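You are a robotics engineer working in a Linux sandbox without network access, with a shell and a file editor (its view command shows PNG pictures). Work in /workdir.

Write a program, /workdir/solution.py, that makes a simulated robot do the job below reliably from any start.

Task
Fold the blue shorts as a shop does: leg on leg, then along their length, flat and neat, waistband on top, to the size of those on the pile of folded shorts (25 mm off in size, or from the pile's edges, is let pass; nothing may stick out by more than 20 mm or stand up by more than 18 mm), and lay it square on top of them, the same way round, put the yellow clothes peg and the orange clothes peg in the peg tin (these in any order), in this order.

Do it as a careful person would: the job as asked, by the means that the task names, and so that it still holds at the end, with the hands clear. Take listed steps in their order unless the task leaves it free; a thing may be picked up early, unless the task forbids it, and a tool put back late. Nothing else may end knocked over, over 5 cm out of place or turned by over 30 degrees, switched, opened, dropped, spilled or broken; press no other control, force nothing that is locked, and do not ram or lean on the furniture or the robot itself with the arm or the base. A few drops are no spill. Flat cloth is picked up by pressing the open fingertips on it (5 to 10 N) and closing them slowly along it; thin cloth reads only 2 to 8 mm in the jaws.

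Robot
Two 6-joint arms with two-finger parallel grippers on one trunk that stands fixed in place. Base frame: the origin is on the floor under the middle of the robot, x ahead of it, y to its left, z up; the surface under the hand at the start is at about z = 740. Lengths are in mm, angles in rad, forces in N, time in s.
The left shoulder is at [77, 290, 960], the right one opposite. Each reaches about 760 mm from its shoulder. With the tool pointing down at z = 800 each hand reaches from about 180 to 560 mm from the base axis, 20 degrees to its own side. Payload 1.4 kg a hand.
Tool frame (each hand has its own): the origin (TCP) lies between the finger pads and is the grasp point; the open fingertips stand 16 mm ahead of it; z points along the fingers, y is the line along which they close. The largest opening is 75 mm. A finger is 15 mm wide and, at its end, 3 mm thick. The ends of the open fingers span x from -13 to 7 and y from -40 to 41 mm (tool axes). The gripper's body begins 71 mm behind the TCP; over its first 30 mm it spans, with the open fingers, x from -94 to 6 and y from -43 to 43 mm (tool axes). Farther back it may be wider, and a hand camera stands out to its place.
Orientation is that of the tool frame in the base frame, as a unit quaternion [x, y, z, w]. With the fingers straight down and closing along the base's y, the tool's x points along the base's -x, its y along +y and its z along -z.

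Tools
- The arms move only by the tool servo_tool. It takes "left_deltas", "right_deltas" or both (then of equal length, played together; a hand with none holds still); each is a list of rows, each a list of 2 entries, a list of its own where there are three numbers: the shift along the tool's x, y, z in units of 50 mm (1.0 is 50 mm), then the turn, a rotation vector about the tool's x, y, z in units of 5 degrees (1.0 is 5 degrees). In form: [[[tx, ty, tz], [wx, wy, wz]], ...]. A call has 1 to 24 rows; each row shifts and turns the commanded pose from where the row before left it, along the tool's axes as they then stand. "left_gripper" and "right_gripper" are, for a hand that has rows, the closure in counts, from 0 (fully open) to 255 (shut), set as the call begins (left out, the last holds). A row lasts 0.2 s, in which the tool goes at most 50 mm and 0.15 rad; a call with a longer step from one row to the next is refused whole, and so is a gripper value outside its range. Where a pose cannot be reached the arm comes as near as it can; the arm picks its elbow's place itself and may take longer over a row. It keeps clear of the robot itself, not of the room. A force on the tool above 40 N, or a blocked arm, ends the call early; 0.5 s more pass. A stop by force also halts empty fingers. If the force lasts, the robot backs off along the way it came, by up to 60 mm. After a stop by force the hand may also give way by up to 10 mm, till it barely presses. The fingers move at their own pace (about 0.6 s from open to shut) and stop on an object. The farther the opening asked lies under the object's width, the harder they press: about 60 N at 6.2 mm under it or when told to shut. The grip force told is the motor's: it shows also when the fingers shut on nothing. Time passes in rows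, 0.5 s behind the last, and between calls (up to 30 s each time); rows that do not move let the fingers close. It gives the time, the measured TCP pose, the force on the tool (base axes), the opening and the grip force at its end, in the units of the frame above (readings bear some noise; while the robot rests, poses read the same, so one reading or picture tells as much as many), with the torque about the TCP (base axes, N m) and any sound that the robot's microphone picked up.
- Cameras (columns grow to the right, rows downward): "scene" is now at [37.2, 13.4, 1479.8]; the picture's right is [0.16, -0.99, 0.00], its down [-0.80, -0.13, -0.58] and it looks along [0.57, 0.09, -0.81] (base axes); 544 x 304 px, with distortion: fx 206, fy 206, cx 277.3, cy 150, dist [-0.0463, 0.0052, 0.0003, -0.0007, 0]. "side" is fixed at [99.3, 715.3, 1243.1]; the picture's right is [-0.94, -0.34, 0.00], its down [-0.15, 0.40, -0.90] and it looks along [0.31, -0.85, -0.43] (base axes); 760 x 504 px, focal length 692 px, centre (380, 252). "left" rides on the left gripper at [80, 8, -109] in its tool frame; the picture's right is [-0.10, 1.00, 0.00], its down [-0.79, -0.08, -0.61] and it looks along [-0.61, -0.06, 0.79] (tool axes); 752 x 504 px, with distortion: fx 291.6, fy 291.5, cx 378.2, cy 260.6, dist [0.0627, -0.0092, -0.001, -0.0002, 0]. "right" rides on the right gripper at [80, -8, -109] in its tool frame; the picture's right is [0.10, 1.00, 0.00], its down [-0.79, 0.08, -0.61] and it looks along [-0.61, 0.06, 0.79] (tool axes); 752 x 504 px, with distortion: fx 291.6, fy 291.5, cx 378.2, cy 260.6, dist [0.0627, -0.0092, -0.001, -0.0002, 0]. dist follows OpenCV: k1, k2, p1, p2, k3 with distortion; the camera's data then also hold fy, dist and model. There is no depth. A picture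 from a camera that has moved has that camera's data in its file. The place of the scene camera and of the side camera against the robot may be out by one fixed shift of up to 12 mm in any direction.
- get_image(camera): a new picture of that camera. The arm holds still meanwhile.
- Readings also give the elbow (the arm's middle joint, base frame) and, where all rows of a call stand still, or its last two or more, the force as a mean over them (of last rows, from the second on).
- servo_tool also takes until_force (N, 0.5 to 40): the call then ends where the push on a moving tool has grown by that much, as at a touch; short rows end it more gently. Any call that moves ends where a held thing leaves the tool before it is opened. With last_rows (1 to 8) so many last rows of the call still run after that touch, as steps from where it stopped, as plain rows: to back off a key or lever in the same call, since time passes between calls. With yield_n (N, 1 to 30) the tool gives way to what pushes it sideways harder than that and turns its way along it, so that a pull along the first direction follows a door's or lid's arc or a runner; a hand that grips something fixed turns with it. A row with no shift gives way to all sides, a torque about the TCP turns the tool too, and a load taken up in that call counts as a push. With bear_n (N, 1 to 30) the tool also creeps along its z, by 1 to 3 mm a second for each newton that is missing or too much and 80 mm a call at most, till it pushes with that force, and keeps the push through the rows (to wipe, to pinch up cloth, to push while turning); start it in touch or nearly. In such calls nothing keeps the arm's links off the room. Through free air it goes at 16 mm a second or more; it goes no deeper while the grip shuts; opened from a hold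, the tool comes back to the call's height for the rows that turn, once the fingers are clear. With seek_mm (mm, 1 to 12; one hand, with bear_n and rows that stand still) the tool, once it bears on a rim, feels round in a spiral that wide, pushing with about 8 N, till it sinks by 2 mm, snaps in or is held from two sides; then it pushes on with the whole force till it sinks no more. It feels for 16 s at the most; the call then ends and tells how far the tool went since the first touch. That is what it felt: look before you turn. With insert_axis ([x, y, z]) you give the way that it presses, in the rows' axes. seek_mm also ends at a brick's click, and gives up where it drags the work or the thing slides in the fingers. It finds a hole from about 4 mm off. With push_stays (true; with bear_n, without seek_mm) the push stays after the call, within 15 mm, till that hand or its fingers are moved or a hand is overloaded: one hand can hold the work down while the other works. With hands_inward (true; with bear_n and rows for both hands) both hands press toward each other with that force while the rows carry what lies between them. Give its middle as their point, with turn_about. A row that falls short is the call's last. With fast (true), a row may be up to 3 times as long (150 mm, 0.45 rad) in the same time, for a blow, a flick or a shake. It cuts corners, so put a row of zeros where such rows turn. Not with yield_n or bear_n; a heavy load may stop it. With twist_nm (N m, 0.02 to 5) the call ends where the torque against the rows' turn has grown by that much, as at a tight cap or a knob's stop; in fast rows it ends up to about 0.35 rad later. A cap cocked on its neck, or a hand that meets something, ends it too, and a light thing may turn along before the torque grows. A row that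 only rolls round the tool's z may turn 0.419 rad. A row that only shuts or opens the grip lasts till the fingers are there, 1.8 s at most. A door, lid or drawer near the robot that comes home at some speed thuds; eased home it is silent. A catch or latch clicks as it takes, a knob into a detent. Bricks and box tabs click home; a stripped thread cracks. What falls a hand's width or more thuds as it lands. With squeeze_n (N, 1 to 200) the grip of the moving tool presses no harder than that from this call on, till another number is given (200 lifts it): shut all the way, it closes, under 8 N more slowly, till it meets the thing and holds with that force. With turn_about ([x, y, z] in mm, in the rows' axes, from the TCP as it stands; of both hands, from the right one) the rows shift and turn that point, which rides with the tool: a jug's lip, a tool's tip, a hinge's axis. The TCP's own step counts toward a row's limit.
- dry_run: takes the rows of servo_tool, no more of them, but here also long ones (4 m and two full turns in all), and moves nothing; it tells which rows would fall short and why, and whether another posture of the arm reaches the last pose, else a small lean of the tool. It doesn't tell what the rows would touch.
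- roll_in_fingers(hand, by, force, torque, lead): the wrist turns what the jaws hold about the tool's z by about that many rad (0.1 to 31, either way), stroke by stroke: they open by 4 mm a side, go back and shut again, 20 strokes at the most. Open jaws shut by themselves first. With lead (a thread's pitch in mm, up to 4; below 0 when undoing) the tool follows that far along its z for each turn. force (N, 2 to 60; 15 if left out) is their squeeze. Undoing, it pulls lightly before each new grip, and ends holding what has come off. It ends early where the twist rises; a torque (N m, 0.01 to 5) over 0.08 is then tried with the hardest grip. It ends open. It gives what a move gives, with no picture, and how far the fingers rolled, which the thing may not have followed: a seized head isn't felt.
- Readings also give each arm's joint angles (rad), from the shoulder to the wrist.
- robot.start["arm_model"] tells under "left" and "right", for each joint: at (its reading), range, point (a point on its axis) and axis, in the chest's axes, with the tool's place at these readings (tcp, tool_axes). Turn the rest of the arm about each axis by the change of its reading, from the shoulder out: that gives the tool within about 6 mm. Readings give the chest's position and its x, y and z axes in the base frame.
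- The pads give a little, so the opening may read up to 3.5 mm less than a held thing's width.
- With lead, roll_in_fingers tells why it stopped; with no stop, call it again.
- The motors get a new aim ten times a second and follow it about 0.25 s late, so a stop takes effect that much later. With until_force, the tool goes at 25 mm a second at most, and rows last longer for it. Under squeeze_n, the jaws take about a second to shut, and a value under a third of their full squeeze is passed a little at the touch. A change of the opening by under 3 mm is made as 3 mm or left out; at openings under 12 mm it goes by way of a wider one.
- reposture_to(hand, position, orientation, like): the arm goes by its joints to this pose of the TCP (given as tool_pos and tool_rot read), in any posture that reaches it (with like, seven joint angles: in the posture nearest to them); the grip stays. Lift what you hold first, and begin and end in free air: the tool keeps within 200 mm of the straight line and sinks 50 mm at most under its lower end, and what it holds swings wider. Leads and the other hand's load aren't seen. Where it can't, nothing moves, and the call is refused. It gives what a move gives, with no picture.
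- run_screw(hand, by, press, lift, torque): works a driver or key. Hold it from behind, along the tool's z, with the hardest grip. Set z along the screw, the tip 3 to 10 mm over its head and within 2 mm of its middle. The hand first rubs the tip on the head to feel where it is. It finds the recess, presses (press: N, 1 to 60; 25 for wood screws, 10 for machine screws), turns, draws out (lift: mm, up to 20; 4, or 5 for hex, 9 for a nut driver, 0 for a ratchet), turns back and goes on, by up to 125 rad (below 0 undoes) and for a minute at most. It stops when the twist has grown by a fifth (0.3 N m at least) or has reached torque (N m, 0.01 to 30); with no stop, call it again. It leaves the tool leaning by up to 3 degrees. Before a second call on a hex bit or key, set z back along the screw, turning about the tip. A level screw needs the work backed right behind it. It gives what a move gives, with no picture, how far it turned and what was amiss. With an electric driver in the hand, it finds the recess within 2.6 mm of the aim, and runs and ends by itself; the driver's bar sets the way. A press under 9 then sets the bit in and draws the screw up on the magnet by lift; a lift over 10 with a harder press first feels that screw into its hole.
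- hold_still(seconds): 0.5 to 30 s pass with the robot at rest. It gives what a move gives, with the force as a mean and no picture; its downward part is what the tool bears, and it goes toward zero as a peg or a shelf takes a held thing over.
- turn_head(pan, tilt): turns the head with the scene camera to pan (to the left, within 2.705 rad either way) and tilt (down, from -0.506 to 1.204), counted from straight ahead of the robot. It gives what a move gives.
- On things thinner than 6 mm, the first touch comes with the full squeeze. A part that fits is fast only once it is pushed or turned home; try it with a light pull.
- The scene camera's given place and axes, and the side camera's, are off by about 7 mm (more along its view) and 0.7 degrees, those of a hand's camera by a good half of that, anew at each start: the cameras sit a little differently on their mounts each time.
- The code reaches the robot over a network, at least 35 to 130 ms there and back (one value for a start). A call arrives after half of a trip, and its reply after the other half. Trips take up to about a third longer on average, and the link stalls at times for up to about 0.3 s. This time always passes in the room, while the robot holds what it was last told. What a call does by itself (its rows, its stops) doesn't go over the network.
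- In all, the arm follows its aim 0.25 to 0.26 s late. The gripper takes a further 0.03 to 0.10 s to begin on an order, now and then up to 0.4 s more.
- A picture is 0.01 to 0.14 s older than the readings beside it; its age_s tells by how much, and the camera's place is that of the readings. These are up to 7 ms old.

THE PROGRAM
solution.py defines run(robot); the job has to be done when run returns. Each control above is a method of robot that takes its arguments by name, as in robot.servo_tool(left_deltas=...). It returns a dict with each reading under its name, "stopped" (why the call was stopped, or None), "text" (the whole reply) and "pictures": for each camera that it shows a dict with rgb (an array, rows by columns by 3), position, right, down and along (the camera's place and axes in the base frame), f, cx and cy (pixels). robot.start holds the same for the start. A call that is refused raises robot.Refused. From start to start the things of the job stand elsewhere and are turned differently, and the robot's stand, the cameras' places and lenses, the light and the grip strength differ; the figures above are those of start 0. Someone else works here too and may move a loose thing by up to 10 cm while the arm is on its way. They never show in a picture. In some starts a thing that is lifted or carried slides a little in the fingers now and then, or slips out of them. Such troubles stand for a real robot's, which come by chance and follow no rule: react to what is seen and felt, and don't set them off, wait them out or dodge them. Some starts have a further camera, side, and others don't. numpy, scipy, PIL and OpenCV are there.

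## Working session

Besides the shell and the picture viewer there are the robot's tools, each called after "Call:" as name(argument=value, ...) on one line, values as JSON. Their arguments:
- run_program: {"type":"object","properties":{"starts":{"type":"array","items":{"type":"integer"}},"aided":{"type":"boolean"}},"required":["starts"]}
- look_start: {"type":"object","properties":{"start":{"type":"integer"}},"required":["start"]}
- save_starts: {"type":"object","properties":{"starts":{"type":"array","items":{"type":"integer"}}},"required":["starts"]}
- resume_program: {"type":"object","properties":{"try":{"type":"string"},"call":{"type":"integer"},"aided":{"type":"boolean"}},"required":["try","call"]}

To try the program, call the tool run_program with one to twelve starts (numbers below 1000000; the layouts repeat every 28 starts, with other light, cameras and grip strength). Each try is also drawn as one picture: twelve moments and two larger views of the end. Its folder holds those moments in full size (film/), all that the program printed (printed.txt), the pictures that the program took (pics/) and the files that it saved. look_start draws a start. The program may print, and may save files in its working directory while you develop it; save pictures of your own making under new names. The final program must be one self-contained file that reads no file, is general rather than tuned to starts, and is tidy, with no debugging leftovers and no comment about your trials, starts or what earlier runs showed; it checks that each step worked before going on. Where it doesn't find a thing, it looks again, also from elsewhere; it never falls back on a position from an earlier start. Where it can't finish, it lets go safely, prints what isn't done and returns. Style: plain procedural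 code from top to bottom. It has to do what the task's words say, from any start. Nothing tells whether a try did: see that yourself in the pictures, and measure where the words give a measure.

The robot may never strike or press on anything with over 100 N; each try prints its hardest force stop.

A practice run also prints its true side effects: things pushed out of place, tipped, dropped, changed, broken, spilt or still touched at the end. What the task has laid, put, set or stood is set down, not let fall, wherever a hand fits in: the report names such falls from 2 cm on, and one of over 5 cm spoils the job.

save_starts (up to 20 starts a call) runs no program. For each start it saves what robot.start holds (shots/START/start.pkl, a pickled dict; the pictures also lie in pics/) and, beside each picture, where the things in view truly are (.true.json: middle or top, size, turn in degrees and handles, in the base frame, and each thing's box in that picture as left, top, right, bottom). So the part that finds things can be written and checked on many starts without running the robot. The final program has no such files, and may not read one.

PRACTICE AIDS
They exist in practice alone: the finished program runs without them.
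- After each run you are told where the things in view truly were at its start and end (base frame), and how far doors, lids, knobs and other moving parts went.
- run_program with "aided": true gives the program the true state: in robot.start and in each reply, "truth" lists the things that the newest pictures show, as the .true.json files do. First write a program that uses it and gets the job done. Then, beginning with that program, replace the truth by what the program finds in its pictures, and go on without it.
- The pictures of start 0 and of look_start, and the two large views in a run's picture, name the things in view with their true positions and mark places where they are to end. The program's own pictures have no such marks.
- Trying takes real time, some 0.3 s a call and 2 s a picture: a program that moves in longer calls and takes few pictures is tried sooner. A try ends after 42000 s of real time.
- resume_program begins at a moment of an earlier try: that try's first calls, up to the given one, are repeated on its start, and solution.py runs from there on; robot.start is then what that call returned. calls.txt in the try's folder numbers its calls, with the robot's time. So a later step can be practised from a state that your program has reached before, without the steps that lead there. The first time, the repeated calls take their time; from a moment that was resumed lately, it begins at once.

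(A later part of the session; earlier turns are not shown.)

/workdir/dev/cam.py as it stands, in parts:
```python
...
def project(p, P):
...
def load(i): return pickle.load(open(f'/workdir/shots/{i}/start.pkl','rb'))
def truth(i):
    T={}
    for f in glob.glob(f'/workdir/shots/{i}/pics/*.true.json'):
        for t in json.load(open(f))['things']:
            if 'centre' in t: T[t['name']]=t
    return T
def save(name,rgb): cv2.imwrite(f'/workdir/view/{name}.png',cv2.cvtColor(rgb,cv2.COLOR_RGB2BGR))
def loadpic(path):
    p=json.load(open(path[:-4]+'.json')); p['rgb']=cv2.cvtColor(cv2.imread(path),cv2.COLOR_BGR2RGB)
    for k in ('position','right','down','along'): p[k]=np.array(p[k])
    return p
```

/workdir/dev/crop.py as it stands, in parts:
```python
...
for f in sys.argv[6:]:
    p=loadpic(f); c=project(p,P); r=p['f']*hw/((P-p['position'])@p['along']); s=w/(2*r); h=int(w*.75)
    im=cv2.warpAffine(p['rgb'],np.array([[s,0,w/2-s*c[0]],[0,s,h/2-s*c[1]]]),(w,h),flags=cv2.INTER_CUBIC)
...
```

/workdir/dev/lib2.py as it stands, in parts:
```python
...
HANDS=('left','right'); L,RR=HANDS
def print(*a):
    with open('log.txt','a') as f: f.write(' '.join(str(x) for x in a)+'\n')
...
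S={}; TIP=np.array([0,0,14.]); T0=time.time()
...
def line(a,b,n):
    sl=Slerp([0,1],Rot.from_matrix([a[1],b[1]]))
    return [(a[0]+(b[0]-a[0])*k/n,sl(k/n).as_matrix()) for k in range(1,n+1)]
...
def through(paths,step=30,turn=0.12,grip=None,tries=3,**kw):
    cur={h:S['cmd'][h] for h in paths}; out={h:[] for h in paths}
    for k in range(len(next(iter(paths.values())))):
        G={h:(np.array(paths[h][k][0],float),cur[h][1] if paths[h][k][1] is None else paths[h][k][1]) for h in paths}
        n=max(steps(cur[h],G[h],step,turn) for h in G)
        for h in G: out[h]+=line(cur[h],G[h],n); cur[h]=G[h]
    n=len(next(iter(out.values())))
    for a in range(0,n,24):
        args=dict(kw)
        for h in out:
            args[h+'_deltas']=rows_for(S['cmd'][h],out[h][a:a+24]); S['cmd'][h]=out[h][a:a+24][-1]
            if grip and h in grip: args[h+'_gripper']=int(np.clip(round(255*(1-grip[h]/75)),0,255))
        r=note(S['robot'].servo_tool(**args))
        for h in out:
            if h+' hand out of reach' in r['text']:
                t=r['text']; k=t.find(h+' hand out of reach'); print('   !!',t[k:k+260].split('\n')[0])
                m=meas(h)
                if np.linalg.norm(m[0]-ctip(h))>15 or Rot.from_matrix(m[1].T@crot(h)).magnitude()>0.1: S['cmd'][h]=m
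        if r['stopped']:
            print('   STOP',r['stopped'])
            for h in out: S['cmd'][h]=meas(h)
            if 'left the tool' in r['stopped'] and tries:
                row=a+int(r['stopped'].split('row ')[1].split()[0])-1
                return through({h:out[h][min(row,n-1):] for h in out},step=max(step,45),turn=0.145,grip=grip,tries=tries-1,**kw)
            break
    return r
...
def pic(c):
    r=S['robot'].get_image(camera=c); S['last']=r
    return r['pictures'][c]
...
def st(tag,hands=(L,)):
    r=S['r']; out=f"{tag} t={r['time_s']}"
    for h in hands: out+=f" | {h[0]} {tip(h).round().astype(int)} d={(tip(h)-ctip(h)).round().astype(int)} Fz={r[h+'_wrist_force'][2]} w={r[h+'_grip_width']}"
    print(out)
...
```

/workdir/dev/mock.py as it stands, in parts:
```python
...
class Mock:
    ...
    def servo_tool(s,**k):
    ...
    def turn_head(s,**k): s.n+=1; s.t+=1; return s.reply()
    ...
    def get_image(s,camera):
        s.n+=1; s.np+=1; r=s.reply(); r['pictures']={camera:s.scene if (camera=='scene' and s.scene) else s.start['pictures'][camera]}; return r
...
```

View /workdir/view/a.png

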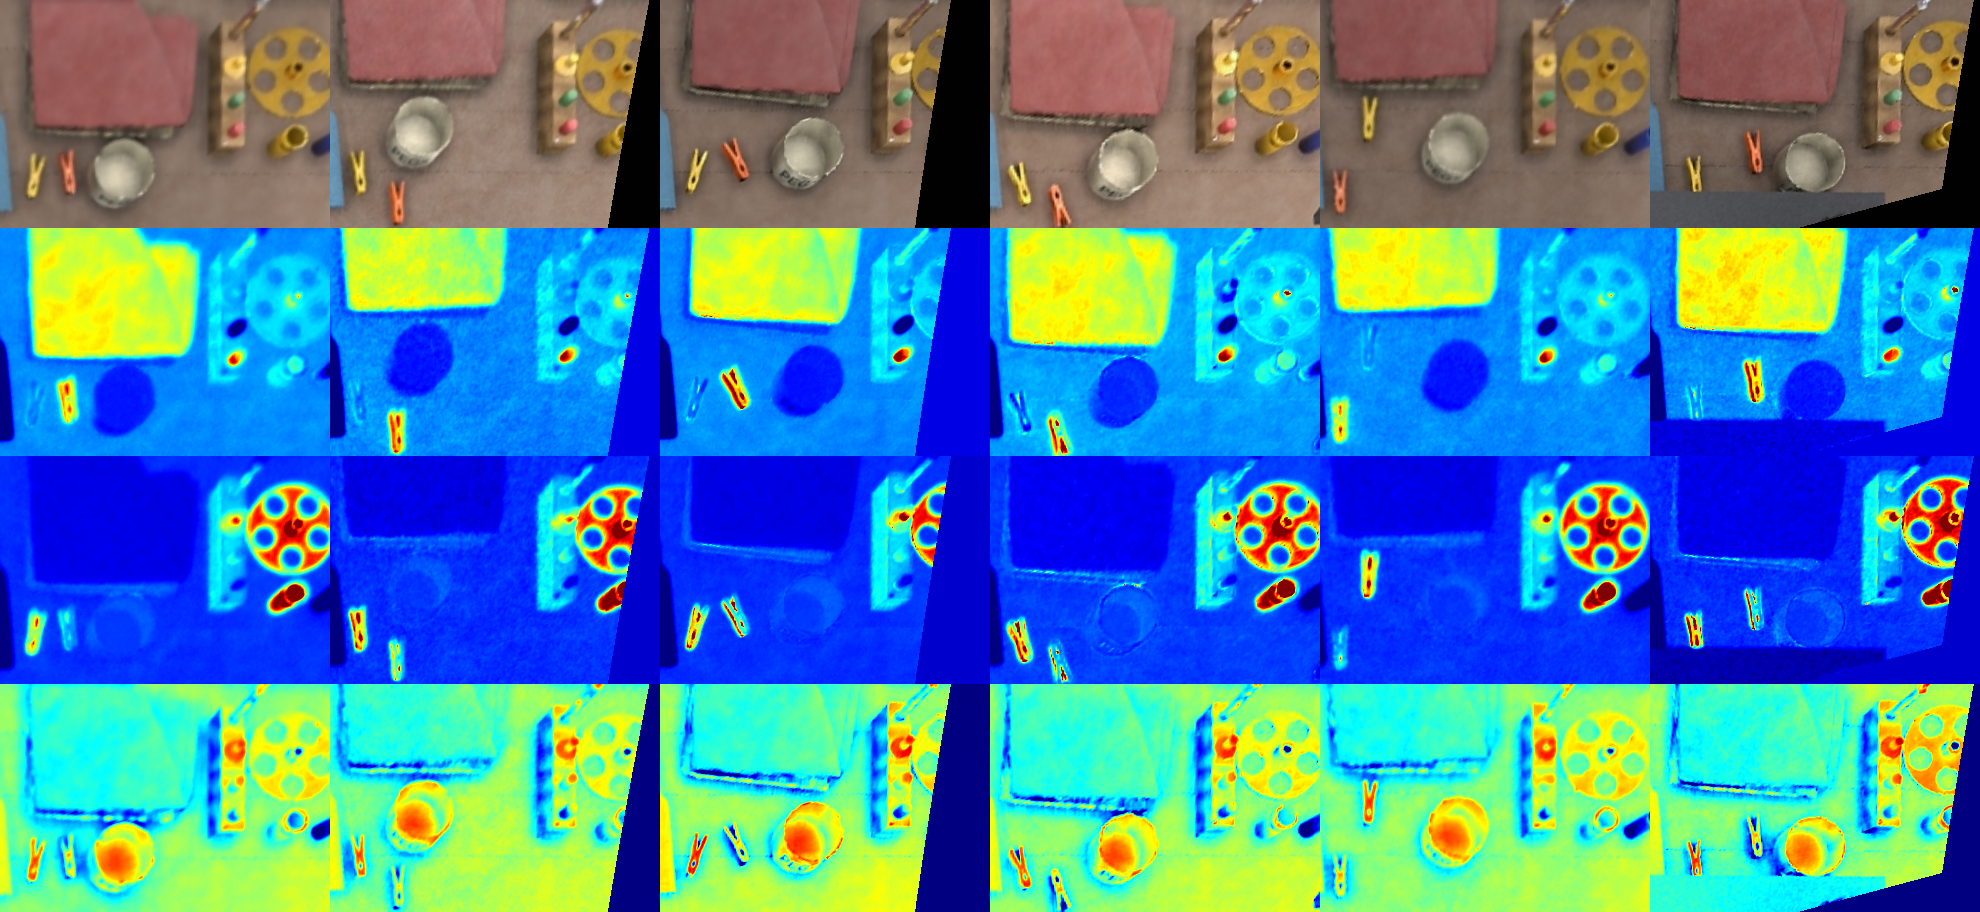

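```bash
cd /workdir/dev; cat > ft.py <<'E'
from see import *; import cam,glob,re,os
def fingertips(pic,p,R,width):
    v=cv2.GaussianBlur(pic['rgb'].astype(np.float32),(0,0),0.8)
    dark=(v.max(-1)<115)&(v.max(-1)-v.min(-1)<0.13*v.max(-1)+5)
    out=[]
    for side in (-1,1):
        c,r=project(pic,p+R@[3,side*(width/2+1.5),16]).round().astype(int)
        win=cv2.morphologyEx(dark[r-22:r+40,c-25:c+26].astype(np.uint8),cv2.MORPH_CLOSE,np.ones((3,3)))
        n,lab,stats,_=cv2.connectedComponentsWithStats(win)
        if n<2: out.append((np.nan,np.nan)); continue
        k=1+stats[1:,4].argmax(); rows,cols=np.nonzero(lab==k); top=rows.min()
        out.append((cols[rows<top+3].mean()-25,top-22) if top>0 and stats[k,4]<1200 else (np.nan,np.nan))
    return np.array(out)
np.set_printoptions(precision=1,suppress=True,linewidth=200)
for h in ('left','right'):
    A=[]; ims=[]
    for i in sorted(map(int,os.listdir('../shots'))):
        s=cam.load(i); p=np.array(s[h+'_tool_pos']); R=Rot.from_quat(s[h+'_tool_rot']).as_matrix(); pic=s['pictures'][h]
        o=fingertips(pic,p,R,75); A.append(o.ravel())
        for side in (0,1):
            c,r=project(pic,p+R@[3,(2*side-1)*39,16]).round().astype(int); w=cv2.resize(pic['rgb'][r-22:r+40,c-25:c+26],None,fx=1.5,fy=1.5)
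            if not np.isnan(o[side,0]): cv2.circle(w,(int((o[side,0]+25.5)*1.5),int((o[side,1]+22.5)*1.5)),2,(255,0,0),-1)
            ims.append(w)
    A=np.array(A); print(h,np.nanmean(A,0),np.nanstd(A,0),np.isnan(A).sum(0),'diff std',np.nanstd(A[:,:2]-A[:,2:],0))
    cam.save(h,np.vstack([np.hstack(ims[k:k+24]) for k in range(0,72,24)]))
cv2.imwrite('../view/a.png',np.vstack([cv2.imread(f'../view/{h}.png') for h in ('left','right')]))
E
python3 ft.py
```

```text
left [-3.3 -2.4  0.8 -2.5] [6.1 4.3 8.  6.4] [ 8  8 19 19] diff std [7.3 4. ]
right [-1.4 -2.6  4.6 -0.6] [7.9 6.  5.5 5.3] [ 6  6 19 19] diff std [6.5 1.6]
```

View /workdir/view/a.png

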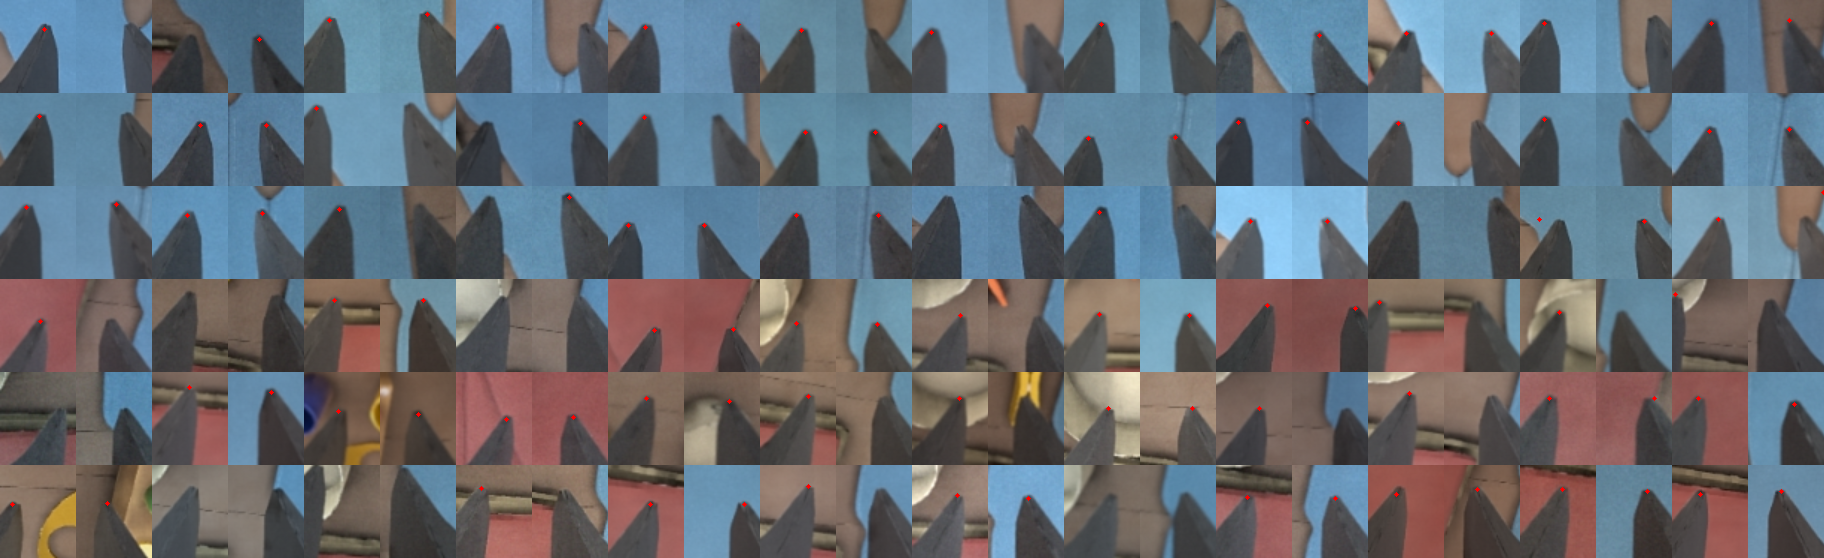

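```bash
cd /workdir/dev; cat > sol.py <<'E'
"""Fold the blue shorts, lay them on the pile, then put both clothes pegs in the tin.

Lengths are in mm and angles in degrees. A hand's pose is (fingertip point, rotation matrix).
A flat thing's frame is (x, y, heading); within it u runs away from the robot and v to the left.
"""
import cv2
import numpy as np
from scipy.optimize import least_squares
from scipy.spatial.transform import Rotation, Slerp

LEFT, RIGHT = HANDS = ('left', 'right')
TIP = np.array([0, 0, 14.0])
ARM_BASE = {LEFT: np.array([60, 300, 960.0]), RIGHT: np.array([60, -300, 960.0])}
JOINT_LOW = np.array([-1.536, 0.035, -1.536, 0.035, -2.059])
JOINT_HIGH = np.array([2.059, 3.054, 1.536, 3.107, 2.059])
HEAD_VIEWS = ((0.3, 1.05), (-0.25, 1.1), (0.6, 0.95))
TABLE_AREA = (120, 1000, -700, 800)

TABLE_Z, CLOTH_Z, PILE_Z, RIM_Z = 740, 744, 772, 790
TIN_RADIUS = 52
# Outlines: the shorts from the middle of the hem line, the pile from its near left corner.
LEG = [(187, 0), (172, 14), (150, 20), (0, 36), (0, 316), (170, 299), (190, 286), (260, 275),
       (300, 264), (340, 248), (380, 230), (435, 200), (484, 195), (477, 0)]
FLAT_SHORTS = LEG + [(u, -v) for u, v in LEG[-2:0:-1]]
LEG_ON_LEG = [(u, -v) for u, v in LEG]
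PILE = [(0, 0), (278, 0), (278, -196), (235, -200), (203, -222), (200, -295), (185, -315), (0, -292)]
PILE_LENGTH = 278

state = {}


class Failed(Exception):
    """A step could not be done."""


# ---------------------------------------------------------------- geometry

def turn(axis, angle):
    return Rotation.from_euler(axis, angle, degrees=True).as_matrix()


def downward(heading, tilt=0):
    """Fingers down, leaning by tilt toward heading; the camera is on the opposite side."""
    return turn('z', heading) @ turn('y', 180 - tilt)


def point(frame, u, v, z):
    return np.array([frame[0], frame[1], z]) + turn('z', frame[2]) @ [u, v, 0]


def within(frame, points):
    """The (u, v) of base-frame points."""
    return (np.asarray(points)[..., :2] - frame[:2]) @ turn('z', frame[2])[:2, :2]


def reachable(hand, pose, stretch=495):
    """Whether the arm takes this pose, off its joint limits and with the wrist within stretch."""
    tip, rot = pose
    wrist = tip - 180.3 * rot[:, 2] - 44.1 * rot[:, 0] - ARM_BASE[hand]
    out = np.array([*wrist[:2], 0]) / np.hypot(*wrist[:2])
    pitch = (np.arctan2(rot[:, 2] @ out, rot[2, 2]) + np.pi / 2) % (2 * np.pi) - np.pi / 2
    r, z = wrist @ out - 20 - 74 * np.sin(pitch), wrist[2] - 74 * np.cos(pitch)
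    if not 20 < np.hypot(r, z) <= stretch:
        return False
    upper, lower = 264, 252.2
    bend = np.arccos((r * r + z * z - upper ** 2 - lower ** 2) / (2 * upper * lower))
    shoulder = np.arctan2(r, z) - np.arctan2(lower * np.sin(bend), upper + lower * np.cos(bend))
    elbow = bend + np.arctan2(60, 245)
    swivel = np.arccos(np.clip(np.cross(out, rot[:, 2])[2], -1, 1))
    across = np.cos(pitch) * out - [0, 0, np.sin(pitch)]
    roll = np.arctan2(rot[:, 0] @ np.cross(rot[:, 2], across), rot[:, 0] @ across)
    joints = np.array([shoulder, elbow, pitch - shoulder - elbow, swivel, roll])
    return bool(((joints > JOINT_LOW + 0.05) & (joints < JOINT_HIGH - 0.05)).all())


def leaning(hand, tip, heading):
    """The most upright rotation with this heading in which the hand reaches the point."""
    out = np.degrees(np.arctan2(*(tip - ARM_BASE[hand])[1::-1]))
    for lean in range(0, 65, 5):
        rot = turn('z', out) @ turn('y', -lean) @ turn('z', -out) @ downward(heading)
        if reachable(hand, (tip, rot), 490):
            break
    return rot


# ---------------------------------------------------------------- moving

def measured(hand):
    rot = Rotation.from_quat(state['reading'][hand + '_tool_rot']).as_matrix()
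    return np.array(state['reading'][hand + '_tool_pos']) + rot @ TIP, rot


def opening(hand):
    return state['reading'][hand + '_grip_width']


def apart(a, b):
    """Distance and angle (rad) between two poses."""
    shift = max(np.linalg.norm(b[0] - a[0]), np.linalg.norm(b[0] - a[0] - (b[1] - a[1]) @ TIP))
    return shift, Rotation.from_matrix(a[1].T @ b[1]).magnitude()


def rows_along(start, poses):
    rows = []
    for (p, r), (q, s) in zip([start] + poses, poses):
        shift = r.T @ (q - s @ TIP - p + r @ TIP)
        spin = Rotation.from_matrix(r.T @ s).as_rotvec(degrees=True)
        rows.append([(shift / 50).tolist(), (spin / 5).tolist()])
    return rows


def follow(paths, step=30, grip=None, **options):
    """Lead each hand through its poses in rows of at most step mm. False if the robot stopped."""
    aim = state['aim']
    fast = step > 50
    step_angle = min(0.44, step * 0.003) if fast else 0.145
    poses = {hand: [aim[hand]] for hand in paths}
    for goals in zip(*paths.values()):
        gaps = [apart(poses[hand][-1], goal) for hand, goal in zip(paths, goals)]
        count = int(max(max(d / step, a / step_angle) for d, a in gaps)) + 1
        for hand, (q, s) in zip(paths, goals):
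            p, r = poses[hand][-1]
            rotations = Slerp([0, count], Rotation.from_matrix([r, s]))
            poses[hand] += [(p + (q - p) * k / count, rotations(k).as_matrix()) for k in range(1, count + 1)]
    if fast:
        options['fast'] = True
    for first in range(1, max(map(len, poses.values())), 24):
        for hand in paths:
            part = poses[hand][first:first + 24]
            options[hand + '_deltas'] = rows_along(aim[hand], part)
            if grip is not None:
                options[hand + '_gripper'] = int(round(255 * (1 - min(grip, 75) / 75)))
        reply = state['reading'] = state['robot'].servo_tool(**options)
        for hand in paths:
            aim[hand] = poses[hand][first:first + 24][-1]
            distance, angle = apart(aim[hand], measured(hand))
            fell_short = hand + ' hand out of reach' in reply['text'] and (distance > 15 or angle > 0.1)
            if reply['stopped'] or fell_short:
                aim[hand] = measured(hand)
        if reply['stopped']:
            print('Stopped:', reply['stopped'])
            return False
    return True


def go(goals, step=30, **options):
    return follow({hand: [pose] for hand, pose in goals.items()}, step, **options)


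def shift(hands, by, step=20, **options):
    return go({hand: (state['aim'][hand][0] + by, state['aim'][hand][1]) for hand in hands}, step, **options)


def set_fingers(hands, width, **options):
    shift(hands, 0, grip=width, **options)


def settle(hand, goal, tries=1):
    """The soft arm rests off its aim: move the aim until the fingertips are read at the goal."""
    for _ in range(tries):
        error = goal - measured(hand)[0]
        if np.linalg.norm(error) > 2.5:
            shift([hand], np.clip(error, -25, 25), 30)


def stand_aside(hands=HANDS):
    """Take the hands out of the scene camera's view of the table."""
    aside = {LEFT: (np.array([300, 480, 950.0]), downward(45)),
             RIGHT: (np.array([220, -520, 1000.0]), downward(20, 10))}
    for _ in range(2):
        go({hand: aside[hand] for hand in hands}, 100)
        astray = [hand for hand in hands if np.any(np.array(apart(aside[hand], measured(hand))) > (40, 0.15))]
        if not astray:
            return
        state['aim'].update({hand: measured(hand) for hand in astray})


def press(poses, width, depth):
    """Set the open fingertips on the cloth and aim depth below it, which presses with about 10 N."""
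    follow({hand: [(p + [0, 0, 40], r), (p + [0, 0, 10], r)] for hand, (p, r) in poses.items()}, grip=width)
    go({hand: (p + (p - measured(hand)[0]) * [1, 1, 0] - [0, 0, depth], r) for hand, (p, r) in poses.items()}, 15)


def pinch(hands):
    """Close slowly along the cloth, then hold it firmly."""
    set_fingers(hands, 0, squeeze_n=5)
    set_fingers(hands, 0, squeeze_n=200)


# ---------------------------------------------------------------- pictures

def corrected(picture, camera):
    """The picture with its camera's place corrected and its colours balanced on the brown table."""
    rgb = picture['rgb'].astype(np.float32) + 1
    warmth, yellowness = tints(rgb)
    table = (abs(warmth - 0.185) < 0.115) & (abs(yellowness - 0.14) < 0.14) & (abs(rgb[..., 1] - 108) < 58)
    level = 100
    if table.mean() > 0.03:
        level = np.median(rgb[..., 1][table])
        rgb *= np.exp([0.16 - np.median(warmth[table]), 0, np.median(yellowness[table]) - 0.12])
    axes = np.array([picture['right'], picture['down'], picture['along']])
    error = state['camera error'][camera]
    position = picture['position'] + (error if camera == 'scene' else error @ axes)
    return dict(picture, rgb=rgb * np.float32(100 / level), position=position, axes=axes)


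def look(camera):
    return corrected(state['robot'].get_image(camera=camera)['pictures'][camera], camera)


def pixel(picture, points):
    x, y, depth = np.moveaxis((points - picture['position']) @ picture['axes'].T, -1, 0)
    x, y = x / np.maximum(depth, 1), y / np.maximum(depth, 1)
    k1, k2, p1, p2, k3 = picture.get('dist', np.zeros(5))
    r2 = x * x + y * y
    gain = 1 + k1 * r2 + k2 * r2 ** 2 + k3 * r2 ** 3
    column = picture['f'] * (x * gain + 2 * p1 * x * y + p2 * (r2 + 2 * x * x)) + picture['cx']
    row = picture.get('fy', picture['f']) * (y * gain + 2 * p2 * x * y + p1 * (r2 + 2 * y * y)) + picture['cy']
    return np.where(((r2 < 3.2) & (depth > 1))[..., None], np.stack([column, row], -1), -9)


def top_view(picture, z, area, step, frame=(0, 0, 0)):
    """The colours (NaN where unseen) and the (u, v) of a grid on the level plane at z."""
    u, v = np.meshgrid(np.arange(area[0], area[1], step), np.arange(area[2], area[3], step), indexing='ij')
    points = np.dstack([u, v, 0 * u]) @ turn('z', frame[2]).T + [frame[0], frame[1], z]
    pixels = pixel(picture, points).astype(np.float32)
    return cv2.remap(picture['rgb'], pixels, None, cv2.INTER_LINEAR, borderValue=[np.nan] * 3), np.dstack([u, v])


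def around(place, radius):
    return place[0] - radius, place[0] + radius, place[1] - radius, place[1] + radius


def tints(rgb):
    return np.log(rgb[..., 0] / rgb[..., 1]), np.log(rgb[..., 1] / rgb[..., 2])


def coloured(rgb, colour):
    """Which pixels have the colour."""
    warmth, yellowness = tints(rgb)
    tests = {'blue': (warmth < -0.09) & (warmth + yellowness < -0.2),
             'red': (warmth > 0.32) & (yellowness < 0.2),
             'yellow': (warmth < 0.33) & (yellowness > 0.4),
             'orange': (warmth > 0.4) & (yellowness > 0.2),
             'tin': (abs(warmth - 0.04) < 0.06) & (abs(yellowness - 0.17) < 0.11) & (rgb[..., 1] > 60),
             'table': (abs(warmth - 0.18) < 0.07) & (abs(yellowness - 0.13) < 0.1)}
    return (tests[colour] & (rgb.max(-1) > 35)).astype(np.uint8)


def patches(mask):
    """The mask's outer contours as (row, column) arrays, the largest first."""
    contours = cv2.findContours(mask, cv2.RETR_EXTERNAL, cv2.CHAIN_APPROX_NONE)[0]
    return [c[:, 0, ::-1] for c in sorted(contours, key=cv2.contourArea, reverse=True)]


# ---------------------------------------------------------------- finding things

def cloth_edge(picture, colour, z, area=TABLE_AREA, step=2.0):
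    """Points round the largest patch of the colour."""
    rgb, xy = top_view(picture, z, area, step)
    found = patches(cv2.morphologyEx(coloured(rgb, colour), cv2.MORPH_OPEN, np.ones((3, 3))))
    return xy[tuple(found[0][::2].T)] if found else np.zeros((0, 2))


def off_outline(points, outline):
    corners = np.array(outline, float)
    sides = np.roll(corners, -1, 0) - corners
    offsets = points[:, None] - corners
    along = np.clip((offsets * sides).sum(-1) / (sides * sides).sum(-1), 0, 1)
    return np.linalg.norm(offsets - along[..., None] * sides, axis=-1).min(1)


def fit_outline(points, outline, frame, free_scale=False):
    """Frame and scale that lay the outline on the points, and each point's distance from it."""
    def gaps(q):
        return off_outline(within(q, points) / (q[3] / 500 if free_scale else 1), outline)
    q = np.array([*frame, 500.0])
    for tolerance in (20, 4):
        q = least_squares(gaps, q, loss='cauchy', f_scale=tolerance, x_scale=[1, 1, 0.2, 1], max_nfev=40).x
    return q[:3], q[3] / 500, gaps(q)


def find_cloth(picture, colour, z, outline, free_scale=False):
    """Frame, scale and edge points of the cloth with this outline, or None."""
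    edge = cloth_edge(picture, colour, z)
    if len(edge) < 150:
        return None
    start = (edge.min(0) + edge.max(0) - np.min(outline, 0) - np.max(outline, 0)) / 2
    frame, scale, gaps = fit_outline(edge, outline, (*start, 0), free_scale)
    return (frame, scale, edge) if (gaps < 15).mean() > 0.6 and abs(scale - 1) < 0.08 else None


def find_flat_shorts(picture):
    return find_cloth(picture, 'blue', CLOTH_Z, FLAT_SHORTS, free_scale=True)


def find_halved_shorts(picture):
    return find_cloth(picture, 'blue', CLOTH_Z + 6, LEG_ON_LEG)


def find_pile(picture):
    return find_cloth(picture, 'red', PILE_Z - 3, PILE)


def find_corner(picture, colour, z, outline, frame, corner):
    """The cloth's frame as a hand camera sees it from the edges near one corner, or None."""
    place = point(frame, *corner, z)[:2]
    edge = cloth_edge(picture, colour, z, around(place, 130), 1.0)
    edge = edge[np.linalg.norm(edge - place, axis=1) < 100]
    if len(edge) < 40:
        return None
    local = np.array(outline) - corner
    found, _, gaps = fit_outline(edge, local, (*place, frame[2]))
    on_edge = within(found, edge[gaps < 4])
    if (abs(on_edge) > 15).sum(0).min() < 8 or abs(found[2] - frame[2]) > 12:
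        return None
    return np.array([*point(found, -corner[0], -corner[1], z)[:2], found[2]])


def find_peg(picture, colour, area=TABLE_AREA, step=2.0):
    """Frame of the bright, slim patch of the colour that is most like a peg, or None."""
    rgb, xy = top_view(picture, TABLE_Z + 9, area, step)
    mask = cv2.morphologyEx(coloured(rgb, colour), cv2.MORPH_CLOSE, np.ones((int(8 / step) | 1,) * 2))
    best, least = None, 2.5
    for patch in patches(mask)[:12]:
        points = xy[tuple(patch.T)].astype(np.float32)
        hull = cv2.convexHull(points)
        if cv2.contourArea(hull) < 500:
            continue
        moments = cv2.moments(hull)
        heading = np.degrees(np.arctan2(2 * moments['mu11'], moments['mu20'] - moments['mu02'])) / 2
        local = within(np.array([0, 0, heading]), points)
        length, width = np.ptp(local, axis=0)
        middle = (local.min(0) + local.max(0)) / 2
        frame = np.array([*point((0, 0, heading), *middle, 0)[:2], heading])
        u, v = np.moveaxis(abs(within(frame, xy)), -1, 0)
        inside = (u < length / 2) & (v < width / 2)
        ring = (u < length / 2 + 14) & (v < width / 2 + 14) & ~inside
        bright = np.nanpercentile(rgb[inside][:, 0], 85)
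        cost = (abs(length - 78) / 20 + max(width - 30, 0) / 6 + max(170 - bright, 0) / 25
                + 2 * (1 - coloured(rgb[ring], 'table').mean()))
        if cost < least:
            best, least = frame, cost
    return best


def find_tin(picture, area=TABLE_AREA, step=2.0):
    """Middle of the tin, from its silhouette on the plane of its rim, or None."""
    rgb, xy = top_view(picture, RIM_Z, area, step)
    evidence = coloured(rgb, 'tin').astype(np.float32) - coloured(rgb, 'table')
    eye = picture['position']
    shrink = (eye[2] - RIM_Z) / (eye[2] - TABLE_Z)
    angles = np.linspace(0, 2 * np.pi, 48)
    rim = TIN_RADIUS * np.stack([np.cos(angles), np.sin(angles)], -1)
    place, half = xy.mean((0, 1)), int(85 / step)
    for _ in range(3):
        foot = (0.94 * rim + place - eye[:2]) * shrink + eye[:2] - place
        body = np.zeros((2 * half + 1,) * 2, np.uint8)
        cv2.fillConvexPoly(body, cv2.convexHull(np.int32(np.round(np.vstack([rim, foot])[:, ::-1] / step + half))), 1)
        ring = cv2.dilate(body, cv2.getStructuringElement(cv2.MORPH_ELLIPSE, (int(28 / step) | 1,) * 2)) - body
        scores = [cv2.filter2D(evidence, -1, k / np.float32(k.sum()), borderType=cv2.BORDER_CONSTANT)
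                  for k in (body, ring)]
        score = np.minimum(scores[0], 0.5 + scores[0] / 2) - 0.6 * scores[1]
        best = np.unravel_index(score.argmax(), score.shape)
        place = xy[best]
    return place if scores[0][best] > 0.35 and scores[1][best] < -0.15 else None


def search(find, name):
    """Look for a thing with the scene camera, from other head poses if need be."""
    for view in (HEAD_VIEWS[0],) + HEAD_VIEWS:
        if view != state['head']:
            state['robot'].turn_head(pan=view[0], tilt=view[1])
            state['head'] = view
        found = find(look('scene'))
        if found is not None:
            return found
        stand_aside()
    raise Failed('cannot find ' + name)
E
cat > t1.py <<'E'
import sys,glob,re,time,numpy as np,cam,warnings
import sol as S
np.set_printoptions(precision=1,suppress=True,linewidth=200)
def P(f,c='scene'): return S.corrected(cam.loadpic(f),c)
seen=set()
for f in sorted(glob.glob('../runs/0*/pics/003_scene.png'))[::-1]:
    s=int(re.search(r'start(\d+)',f).group(1))
    if s in seen or f[8:11]<'008': continue
    seen.add(s); T=cam.truth(s); S.state['camera error']={c:np.zeros(3) for c in ('scene','left','right')}
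    t0=time.time(); p=P(f); c=np.array(T['blue shorts']['own_corners'])[:2,:2].mean(0)
    fr,sc,_=S.find_flat_shorts(p)
    S.state['camera error']['scene'][2]+=(p['position'][2]-744)*(1/sc-1); p=P(f); fr,sc2,_=S.find_flat_shorts(p)
    S.state['camera error']['scene'][:2]+=c-fr[:2]; p=P(f)
    r=T['folded red shorts']; g=S.point((*r['centre'][:2],r['yaw']+90),-139,158,0)[:2]
    k=S.find_pile(p)[0]; out=[]
    for n in ('yellow','orange'):
        q=S.find_peg(p,n); t=T[n+' clothes peg']; out.append(None if q is None else np.r_[q[:2]-t['centre'][:2],(q[2]-t['yaw']+90)%180-90].round())
    q=S.find_tin(p)
    print(s,(fr[:2]-c).round(),fr[2].round(1),round(sc,3),round(sc2,3),'pile',(k[:2]-g).round(),(k[2]-r['yaw']-90).round(1),*out,None if q is None else q-T['peg tin']['centre'][:2],round(time.time()-t0,1))
E
python3 t1.py
```

```text
9 [0. 1.] -0.4 0.982 1.0 pile [-15.  -8.] 1.8 [-4. -0. -2.] [-3. -2. -1.] [-4. -1.] 0.7
8 [31. -1.] -0.2 0.984 1.0 pile [-20.  -6.] -0.2 [-16.  -5.   1.] [-22.  -8.   0.] [-21. -10.] 0.7
6 [-7. -2.] 0.1 1.005 1.001 pile [-7. -2.] 1.1 [ 3. -0.  1.] [ 0. -0. -2.] [ 2. -1.] 0.7
3 [-5. -3.] -0.2 0.991 1.0 pile [-5. -2.] 0.0 [ 0. -2.  1.] [-2. -1.  0.] [-1. -3.] 0.8
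26 [5. 0.] -0.0 0.983 1.0 pile [-6. -1.] 0.7 [-1.  1. -2.] [-3.  0. -2.] [-1. -1.] 0.8
25 [-4. 19.] -0.2 1.016 1.0 pile [-9. -3.] -0.0 [-2. -1. -0.] [-2.  1. -2.] [-5.  2.] 1.0
21 [-0.  2.] 0.5 0.991 1.0 pile [-7. -3.] 2.0 [ 3.  1. -1.] [ 1.  3. -0.] [3. 3.] 0.9
20 [-3. -8.] 0.3 0.976 1.0 pile [-6. -2.] 1.9 [ 2. -0. -0.] [ 2. -1.  0.] [ 5. -3.] 0.9
17 [18. 12.] -0.1 1.003 1.0 pile [-10.  -1.] 0.4 [-3.  2. -1.] [-6.  4. -2.] [-6.  5.] 0.9
12 [8. 3.] 0.3 1.004 1.0 pile [-6. -0.] 0.8 [ 1.  2. -1.] [-0.  1.  0.] [1. 3.] 0.9
11 [-1. -7.] 0.0 0.992 0.999 pile [-8. -2.] 1.2 [-0.  1. -1.] [1. 3. 1.] [-1.  0.] 0.9
10 [ 6. -3.] -0.4 0.983 1.0 pile [-9. -5.] 0.6 [-2. -1. -2.] [-3. -0. -0.] [-3.  0.] 0.9
7 [7. 6.] 0.7 1.007 1.0 pile [-4.  0.] 1.6 [ 4.  2. -3.] [-0.  4.  0.] [5. 4.] 0.9
4 [1. 6.] -0.4 0.988 1.0 pile [-14.  -5.] 1.2 [-2.  1. -1.] [-6.  1. -2.] [-5.  1.] 0.9
22 [9. 0.] 0.4 0.983 1.0 pile [-8. -2.] 1.7 [ 1.  1. -2.] [ 2.  3. -1.] [1. 2.] 0.9
19 [ 3. 12.] 0.3 1.019 1.0 pile [-10.  -2.] 1.7 [-1.  2.  0.] [-2.  4.  1.] [-2.  4.] 0.9
0 [-8.  4.] -0.0 1.007 1.0 pile [-10.  -3.] 1.2 [-2.  0.  2.] [-0.  2. -2.] [-2.  1.] 0.9
5 [-18.   5.] 0.2 1.019 1.0 pile [-9. -4.] 1.3 [ 1.  0. -0.] [2. 0. 3.] [1. 1.] 1.0
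27 [-5. -5.] 0.0 1.004 1.001 pile [-4. -1.] 1.0 [-0.  1. -1.] [1. 1. 0.] [ 0. -1.] 1.0
18 [-1. -7.] -0.1 1.003 1.0 pile [-6. -2.] 0.7 [-2.  2. -1.] [-4.  2. -1.] [-1. -1.] 1.0
13 [-4.  9.] 0.2 1.007 1.0 pile [-12.  -4.] 1.8 [-1.  1.  0.] [-2.  1. -2.] [-2.  1.] 0.9
```

```bash
cd /workdir/dev; cat > t2.py <<'E'
import sys,glob,re,time,numpy as np,cam,cv2
import sol as S
np.set_printoptions(precision=1,suppress=True,linewidth=200)
def P(f,c='scene'): return S.corrected(cam.loadpic(f),c)
def calib(f,s):
    T=cam.truth(s); S.state['camera error']={c:np.zeros(3) for c in ('scene','left','right')}
    p=P(f); c=np.array(T['blue shorts']['own_corners'])[:2,:2].mean(0)
    fr,sc,_=S.find_flat_shorts(p)
    S.state['camera error']['scene'][2]+=(p['position'][2]-744)*(1/sc-1); p=P(f); fr,sc2,_=S.find_flat_shorts(p)
    S.state['camera error']['scene'][:2]+=c-fr[:2]
    r=T['folded red shorts']; return np.array([*S.point((*r['centre'][:2],r['yaw']+90),-139,158,0)[:2],r['yaw']+90])
if __name__=='__main__':
  seen=set(); acc=[]
  for f in sorted(glob.glob('../runs/0*/pics/003_scene.png'))[::-1]:
    s=int(re.search(r'start(\d+)',f).group(1))
    if s in seen or f[8:11]<'008' or s==8: continue
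    seen.add(s); g=calib(f,s); acc.append(S.within(g,S.cloth_edge(P(f),'red',766,step=1.0)))
  A=np.full((680,760,3),255,np.uint8)
  def px(l): return np.c_[50-l[:,1]*2,630-l[:,0]*2].round().astype(int)
  for k in range(0,340,20): cv2.line(A,(0,630-2*k),(760,630-2*k),(220,220,220)); cv2.line(A,(50+2*k,0),(50+2*k,680),(220,220,220))
  for x,y in px(np.vstack(acc)): A[y,x]=(0,0,255)
  cv2.polylines(A,[px(np.array(S.PILE,float))],True,(255,0,0),1); cam.save('a',A)
E
python3 t2.py
```

```text
(no output)
```

View /workdir/view/a.png

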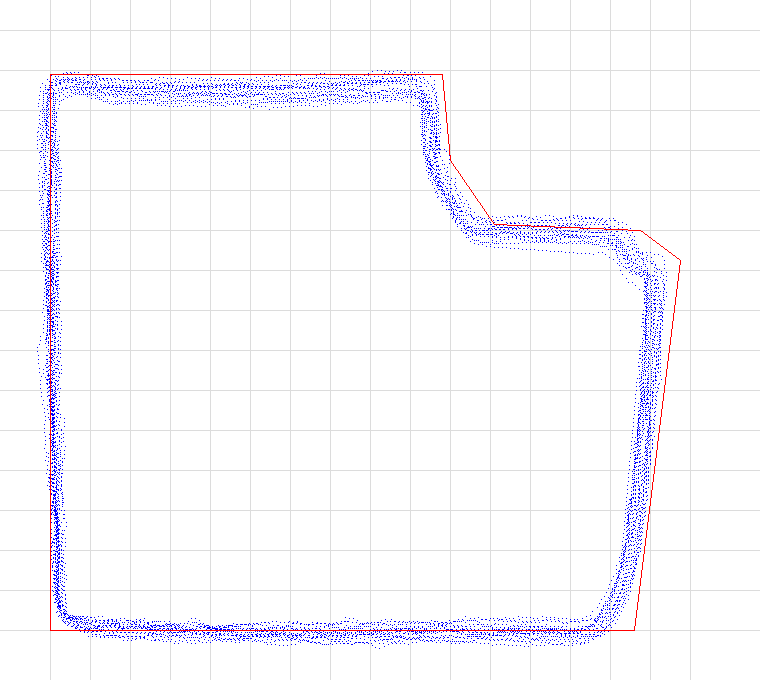

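```bash
cd /workdir/dev; python3 - <<'E'
s=open('sol.py').read()
s=s.replace("PILE = [(0, 0), (278, 0), (278, -196), (235, -200), (203, -222), (200, -295), (185, -315), (0, -292)]","PILE = [(1, -5), (120, 0), (273, 2), (269, -60), (272, -188), (235, -192), (201, -212), (199, -280),\n        (178, -303), (60, -294), (25, -286), (-1, -272)]").replace("PILE_Z - 3, PILE","PILE_Z - 6, PILE")
open('sol.py','w').write(s)
E
cat > t3.py <<'E'
from t2 import *
import subprocess
for s in (0,3,4,7,10,11,17,19,20,22,26):
    d=f'../runs/012_start{s}/pics/'; g=calib(d+'003_scene.png',s); T=cam.truth(s); c=np.array([*np.array(T['blue shorts']['own_corners'])[:2,:2].mean(0),0])
    k=S.find_pile(P(d+'003_scene.png'))[0]-g
    S.state['camera error']['scene'][:2]=0; p=P(d+'003_scene.png'); fr=S.find_flat_shorts(p)[0]; pl=S.find_pile(p)[0]
    Ls=sorted(glob.glob(d+'*_left.png')); Rs=sorted(glob.glob(d+'*_right.png')); out=[]
    for f,h,col,z,o,F,G,cn in ((Ls[1],'left','blue',744,S.FLAT_SHORTS,fr,c,(0,-316)),(Ls[2],'left','blue',744,S.FLAT_SHORTS,fr,c,(0,316)),(Rs[2],'right','red',768,S.PILE,pl,g,(0,0))):
        q=S.find_corner(P(f,h),col,z,o,F,cn); out.append(None if q is None else np.r_[(S.point(q,*cn,0)-S.point(G,*cn,0))[:2],q[2]-G[2]].round())
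    print(s,k,*out)
for s in (9,3,6,12,17,21,25,20,26,10,11):
    d=f'../runs/013_start{s}/pics/'; T=cam.truth(s); Rs=sorted(glob.glob(d+'*_right.png'))[1:]; out=[]
    for j,n in enumerate(('yellow','orange')):
        t=T[n+' clothes peg']
        for f in Rs[5*j:5*j+2]:
            q=S.find_peg(P(f,'right'),n,S.around(t['centre'],150),1.0); out.append(None if q is None else np.r_[q[:2]-t['centre'][:2],(q[2]-t['yaw']+90)%180-90].round().astype(int))
    t=T['peg tin']['centre']
    for f in Rs[2:5]:
        q=S.find_tin(P(f,'right'),S.around(t,150),1.0); out.append(None if q is None else q-t[:2])
    print(s,*out)
E
python3 t3.py
```

```text
0 [-2.1  0.2 -0.1] [ 3. -9. -4.] [-7.  8. -2.] [-1. -6. -5.]
3 [-0.9 -2.2 -0.3] [  3. -18.  -5.] [-8. 12. -3.] [ 6. 13. -4.]
4 [-4.2 -0.7 -0.4] [ 31.  31. -11.] [ 31. -18.  -3.] [ 1. -1. -3.]
7 [4.  3.2 0.4] [ -7. -14.   2.] [ 1. 12.  4.] [ 5. -5. -2.]
10 [-3.8 -2.9 -0.1] [ 7.  9. -3.] [ -6. -10.  -4.] [ 9. -4. -2.]
11 [ 0.6 -0.7  0. ] [ -8. -37.  -4.] [ 0. 19.  1.] [14. -6. -5.]
17 [-2.   3.1 -0.8] [  1. -17.  -2.] [-4. 13. -1.] [-0. -1. -7.]
19 [-0.5  2.2  0.1] [ 2.  4. -2.] [ 2. -4. -2.] [ 9. 19.  3.]
20 [ 2.4 -2.5  0.7] [-14.  -7.   3.] [10.  9.  4.] [ 6. 16.  1.]
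22 [0.8 1.5 0.3] [-5. -7. -1.] [1. 5. 0.] [ 8. -1. -3.]
26 [ 1.5 -2.7 -0.1] [ -8. -24.  -1.] [ 1. 16.  2.] [ 15. -11.  -2.]
9 [-4 -7  3] [-4 -9  3] [ 3 -8  3] [ 4 -7  3] [-10.  -3.] [-9. -3.] [ -3. -10.]
3 [ 0 18 -1] [-5 16 -1] [ 6  9 -1] [ 2  9 -1] [ 1. -3.] [ 2. -1.] [ 6. -4.]
6 [10 -1 -2] [ 7 -1 -2] [ 5  9 -2] [ 3  8 -2] [1. 0.] [3. 0.] [ 8. -4.]
12 [ 7 10  7] [6 7 7] [6 8 7] [5 4 7] [-20.   7.] [-19.   6.] [-15.   0.]
17 [ 1  7 -4] [-2  7 -4] [ 3  2 -4] [ 2  2 -4] [-3.  2.] [-2.  1.] [10. -5.]
21 [-3 12 -1] [-1  6 -1] [ 2  9 -2] [ 1  4 -2] [-2.  1.] [-4.  3.] [ 2. -4.]
25 [4 9 1] [0 7 1] [-2 13  1] [-2  8  1] [-4.  6.] [-3.  3.] [ 4. -2.]
20 [ 6 21  3] [ 3 15  3] [13 15  4] [ 6 11  4] [1. 2.] [1. 3.] [ 8. -4.]
26 [ -3 -10   1] [-4 -9  1] [ -5 -10   0] [-6 -9  0] [-14.  -6.] [-13.  -6.] [ -3. -13.]
10 [35  9 -8] [32  5 -8] [ 3 -1  0] [ 3 -3  0] [-7. -3.] [-3. -4.] [-2. -4.]
11 [  3 -11   1] [  1 -12   1] [  6 -12  -3] [  3 -10  -3] [ -7. -11.] [ -7. -12.] [ -1. -21.]
```

```bash
cd /workdir/dev; cat > hc.py <<'E'
from t2 import *
from scipy.optimize import least_squares
from scipy.spatial.transform import Rotation as Rot
CAMP={'left':np.array([80,8,-109.]),'right':np.array([80,-8,-109.])}
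CAMA={'left':np.array([[-0.10,1.0,0],[-0.79,-0.08,-0.61],[-0.61,-0.06,0.79]]),'right':np.array([[0.10,1.0,0],[-0.79,0.08,-0.61],[-0.61,0.06,0.79]])}
def toolrot(p,h):
    U,_,V=np.linalg.svd(p['axes'].T@CAMA[h]); return U@V
def clean_edge(p,col,z,step=1.5):
    rgb,xy=S.top_view(p,z,S.TABLE_AREA,step); m=cv2.morphologyEx(S.coloured(rgb,col),cv2.MORPH_OPEN,np.ones((3,3)))
    t=cv2.dilate(S.coloured(rgb,'table')|(np.nan_to_num(rgb).min(-1)>150).astype(np.uint8)*(1-m),np.ones((7,7)))
    f=S.patches(m)
    if not f: return np.zeros((0,3))
    e=np.vstack([c for c in f if len(c)>100] or f[:1]); e=e[t[tuple(e.T)]>0][::2]; e=xy[tuple(e.T)]
    return np.c_[e,np.full(len(e),z)]
def solve(p,h,items,prior=True):
    R=toolrot(p,h); tip=p['position']+R@([0,0,14]-CAMP[h])
    def res(q):
        W=R@Rot.from_rotvec(q[3:],degrees=True).as_matrix()@R.T; c=tip+R@q[:3]+W@(p['position']-tip); out=[]
        for e,z,o,F in items:
            d=(e-p['position'])@W.T; t=(z-c[2])/d[:,2]; X=c+d*t[:,None]
            out.append(S.off_outline(S.within(F,X),o)*250/np.maximum(np.linalg.norm(d,axis=1),200)*np.clip(-d[:,2]/np.linalg.norm(d,axis=1)*1.3,0,1))
        return np.r_[np.concatenate(out),q[:3]/3,q[3:]/1.5]
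    q=np.zeros(6)
    for fs in (20,5,2): r=least_squares(res,q,loss='cauchy',f_scale=fs,x_scale=[1,1,1,.3,.3,.3]); q=r.x
    return q,np.median(abs(r.fun[:-6])),len(r.fun)
def apply(p,h,q):
    R=toolrot(p,h); tip=p['position']+R@([0,0,14]-CAMP[h]); W=R@Rot.from_rotvec(q[3:],degrees=True).as_matrix()@R.T
    return dict(p,position=tip+R@q[:3]+W@(p['position']-tip),axes=p['axes']@W.T)
if __name__=='__main__':
  for s in (0,3,7,10,11,17,19,20,22,26):
    d=f'../runs/012_start{s}/pics/'; g=calib(d+'003_scene.png',s); T=cam.truth(s); c=np.array([*np.array(T['blue shorts']['own_corners'])[:2,:2].mean(0),0])
    Ls=sorted(glob.glob(d+'*_left.png'))[:3]; out=[]
    for f in Ls:
        p=P(f,'left'); q,m,n=solve(p,'left',[(clean_edge(p,'blue',745),745,S.FLAT_SHORTS,c)]); out.append(f'{q.round(1)} {m:.1f}')
    print(s,*out,sep=' | ')
E
python3 hc.py
```

```text
0 | [-0.2  0.1  1.6 -0.6  0.9 -2.4] 0.3 | [ 1.3 -1.4  2.3  1.4  8.7 -2.3] 0.5 | [ 3.7 -8.3 -0.3  0.1  1.8 -2.3] 0.5
3 | [-1.9  4.5  3.2 -0.1  2.4 -3.2] 0.3 | [ 9.1  0.   3.3  3.7  9.8 -2.8] 0.5 | [ 7.2 -9.8 -0.3  0.6  2.6 -2.9] 0.5
7 | [-1.4  8.2 -5.3 -2.7  1.8  2.8] 0.3 | [ 8.2  5.1 -2.8 -1.8  5.1  2.2] 0.5 | [14.7  1.4 -5.8 -2.6  0.8  2.8] 0.4
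10 | [-9.2 -6.6 11.9  1.2 -1.6 -2.1] 0.3 | [-8.2 -7.   4.4 -0.3 -0.3 -1.5] 0.5 | [-13.5  -3.6   9.    3.1   0.7  -3. ] 0.4
11 | [-7.1 13.4  0.2 -3.4  3.3 -1.2] 0.2 | [20.6  8.4  1.9  2.1 11.  -2. ] 0.4 | [14.8 -0.5 -3.2 -2.1  0.  -0. ] 0.4
17 | [ 6.9  5.6 -5.5 -0.1  1.8 -0.6] 0.4 | [13.7 -0.1  0.7  0.4  4.2 -1.3] 0.5 | [11.9 -4.3 -5.1  1.1  2.4 -0.4] 0.4
19 | [ 1.4 -2.5  5.7  1.6 -2.9 -1. ] 0.3 | [-4.9 -2.7  4.4 -0.   0.4 -0.9] 0.5 | [-6.2  4.2  1.8  2.8  0.7 -1.2] 0.5
20 | [ 1.4 10.4 -8.9 -2.2  0.6  4.4] 0.3 | [ 3.   7.5 -0.9 -5.5  2.4  3.1] 0.5 | [13.  11.1 -9.3 -1.9  1.4  4.1] 0.4
22 | [-0.5  5.6  0.2  0.5  1.2  0.7] 0.3 | [3.5 4.3 3.3 0.7 2.4 0.4] 0.3 | [ 6.   1.7 -5.8  0.3  1.9  0.3] 0.4
26 | [-5.5 10.5 -0.4 -2.5  2.1  1. ] 0.3 | [12.3  8.   2.8  1.   8.3  0.6] 0.5 | [12.4  1.1 -4.2 -1.5  0.8  1.8] 0.4
```

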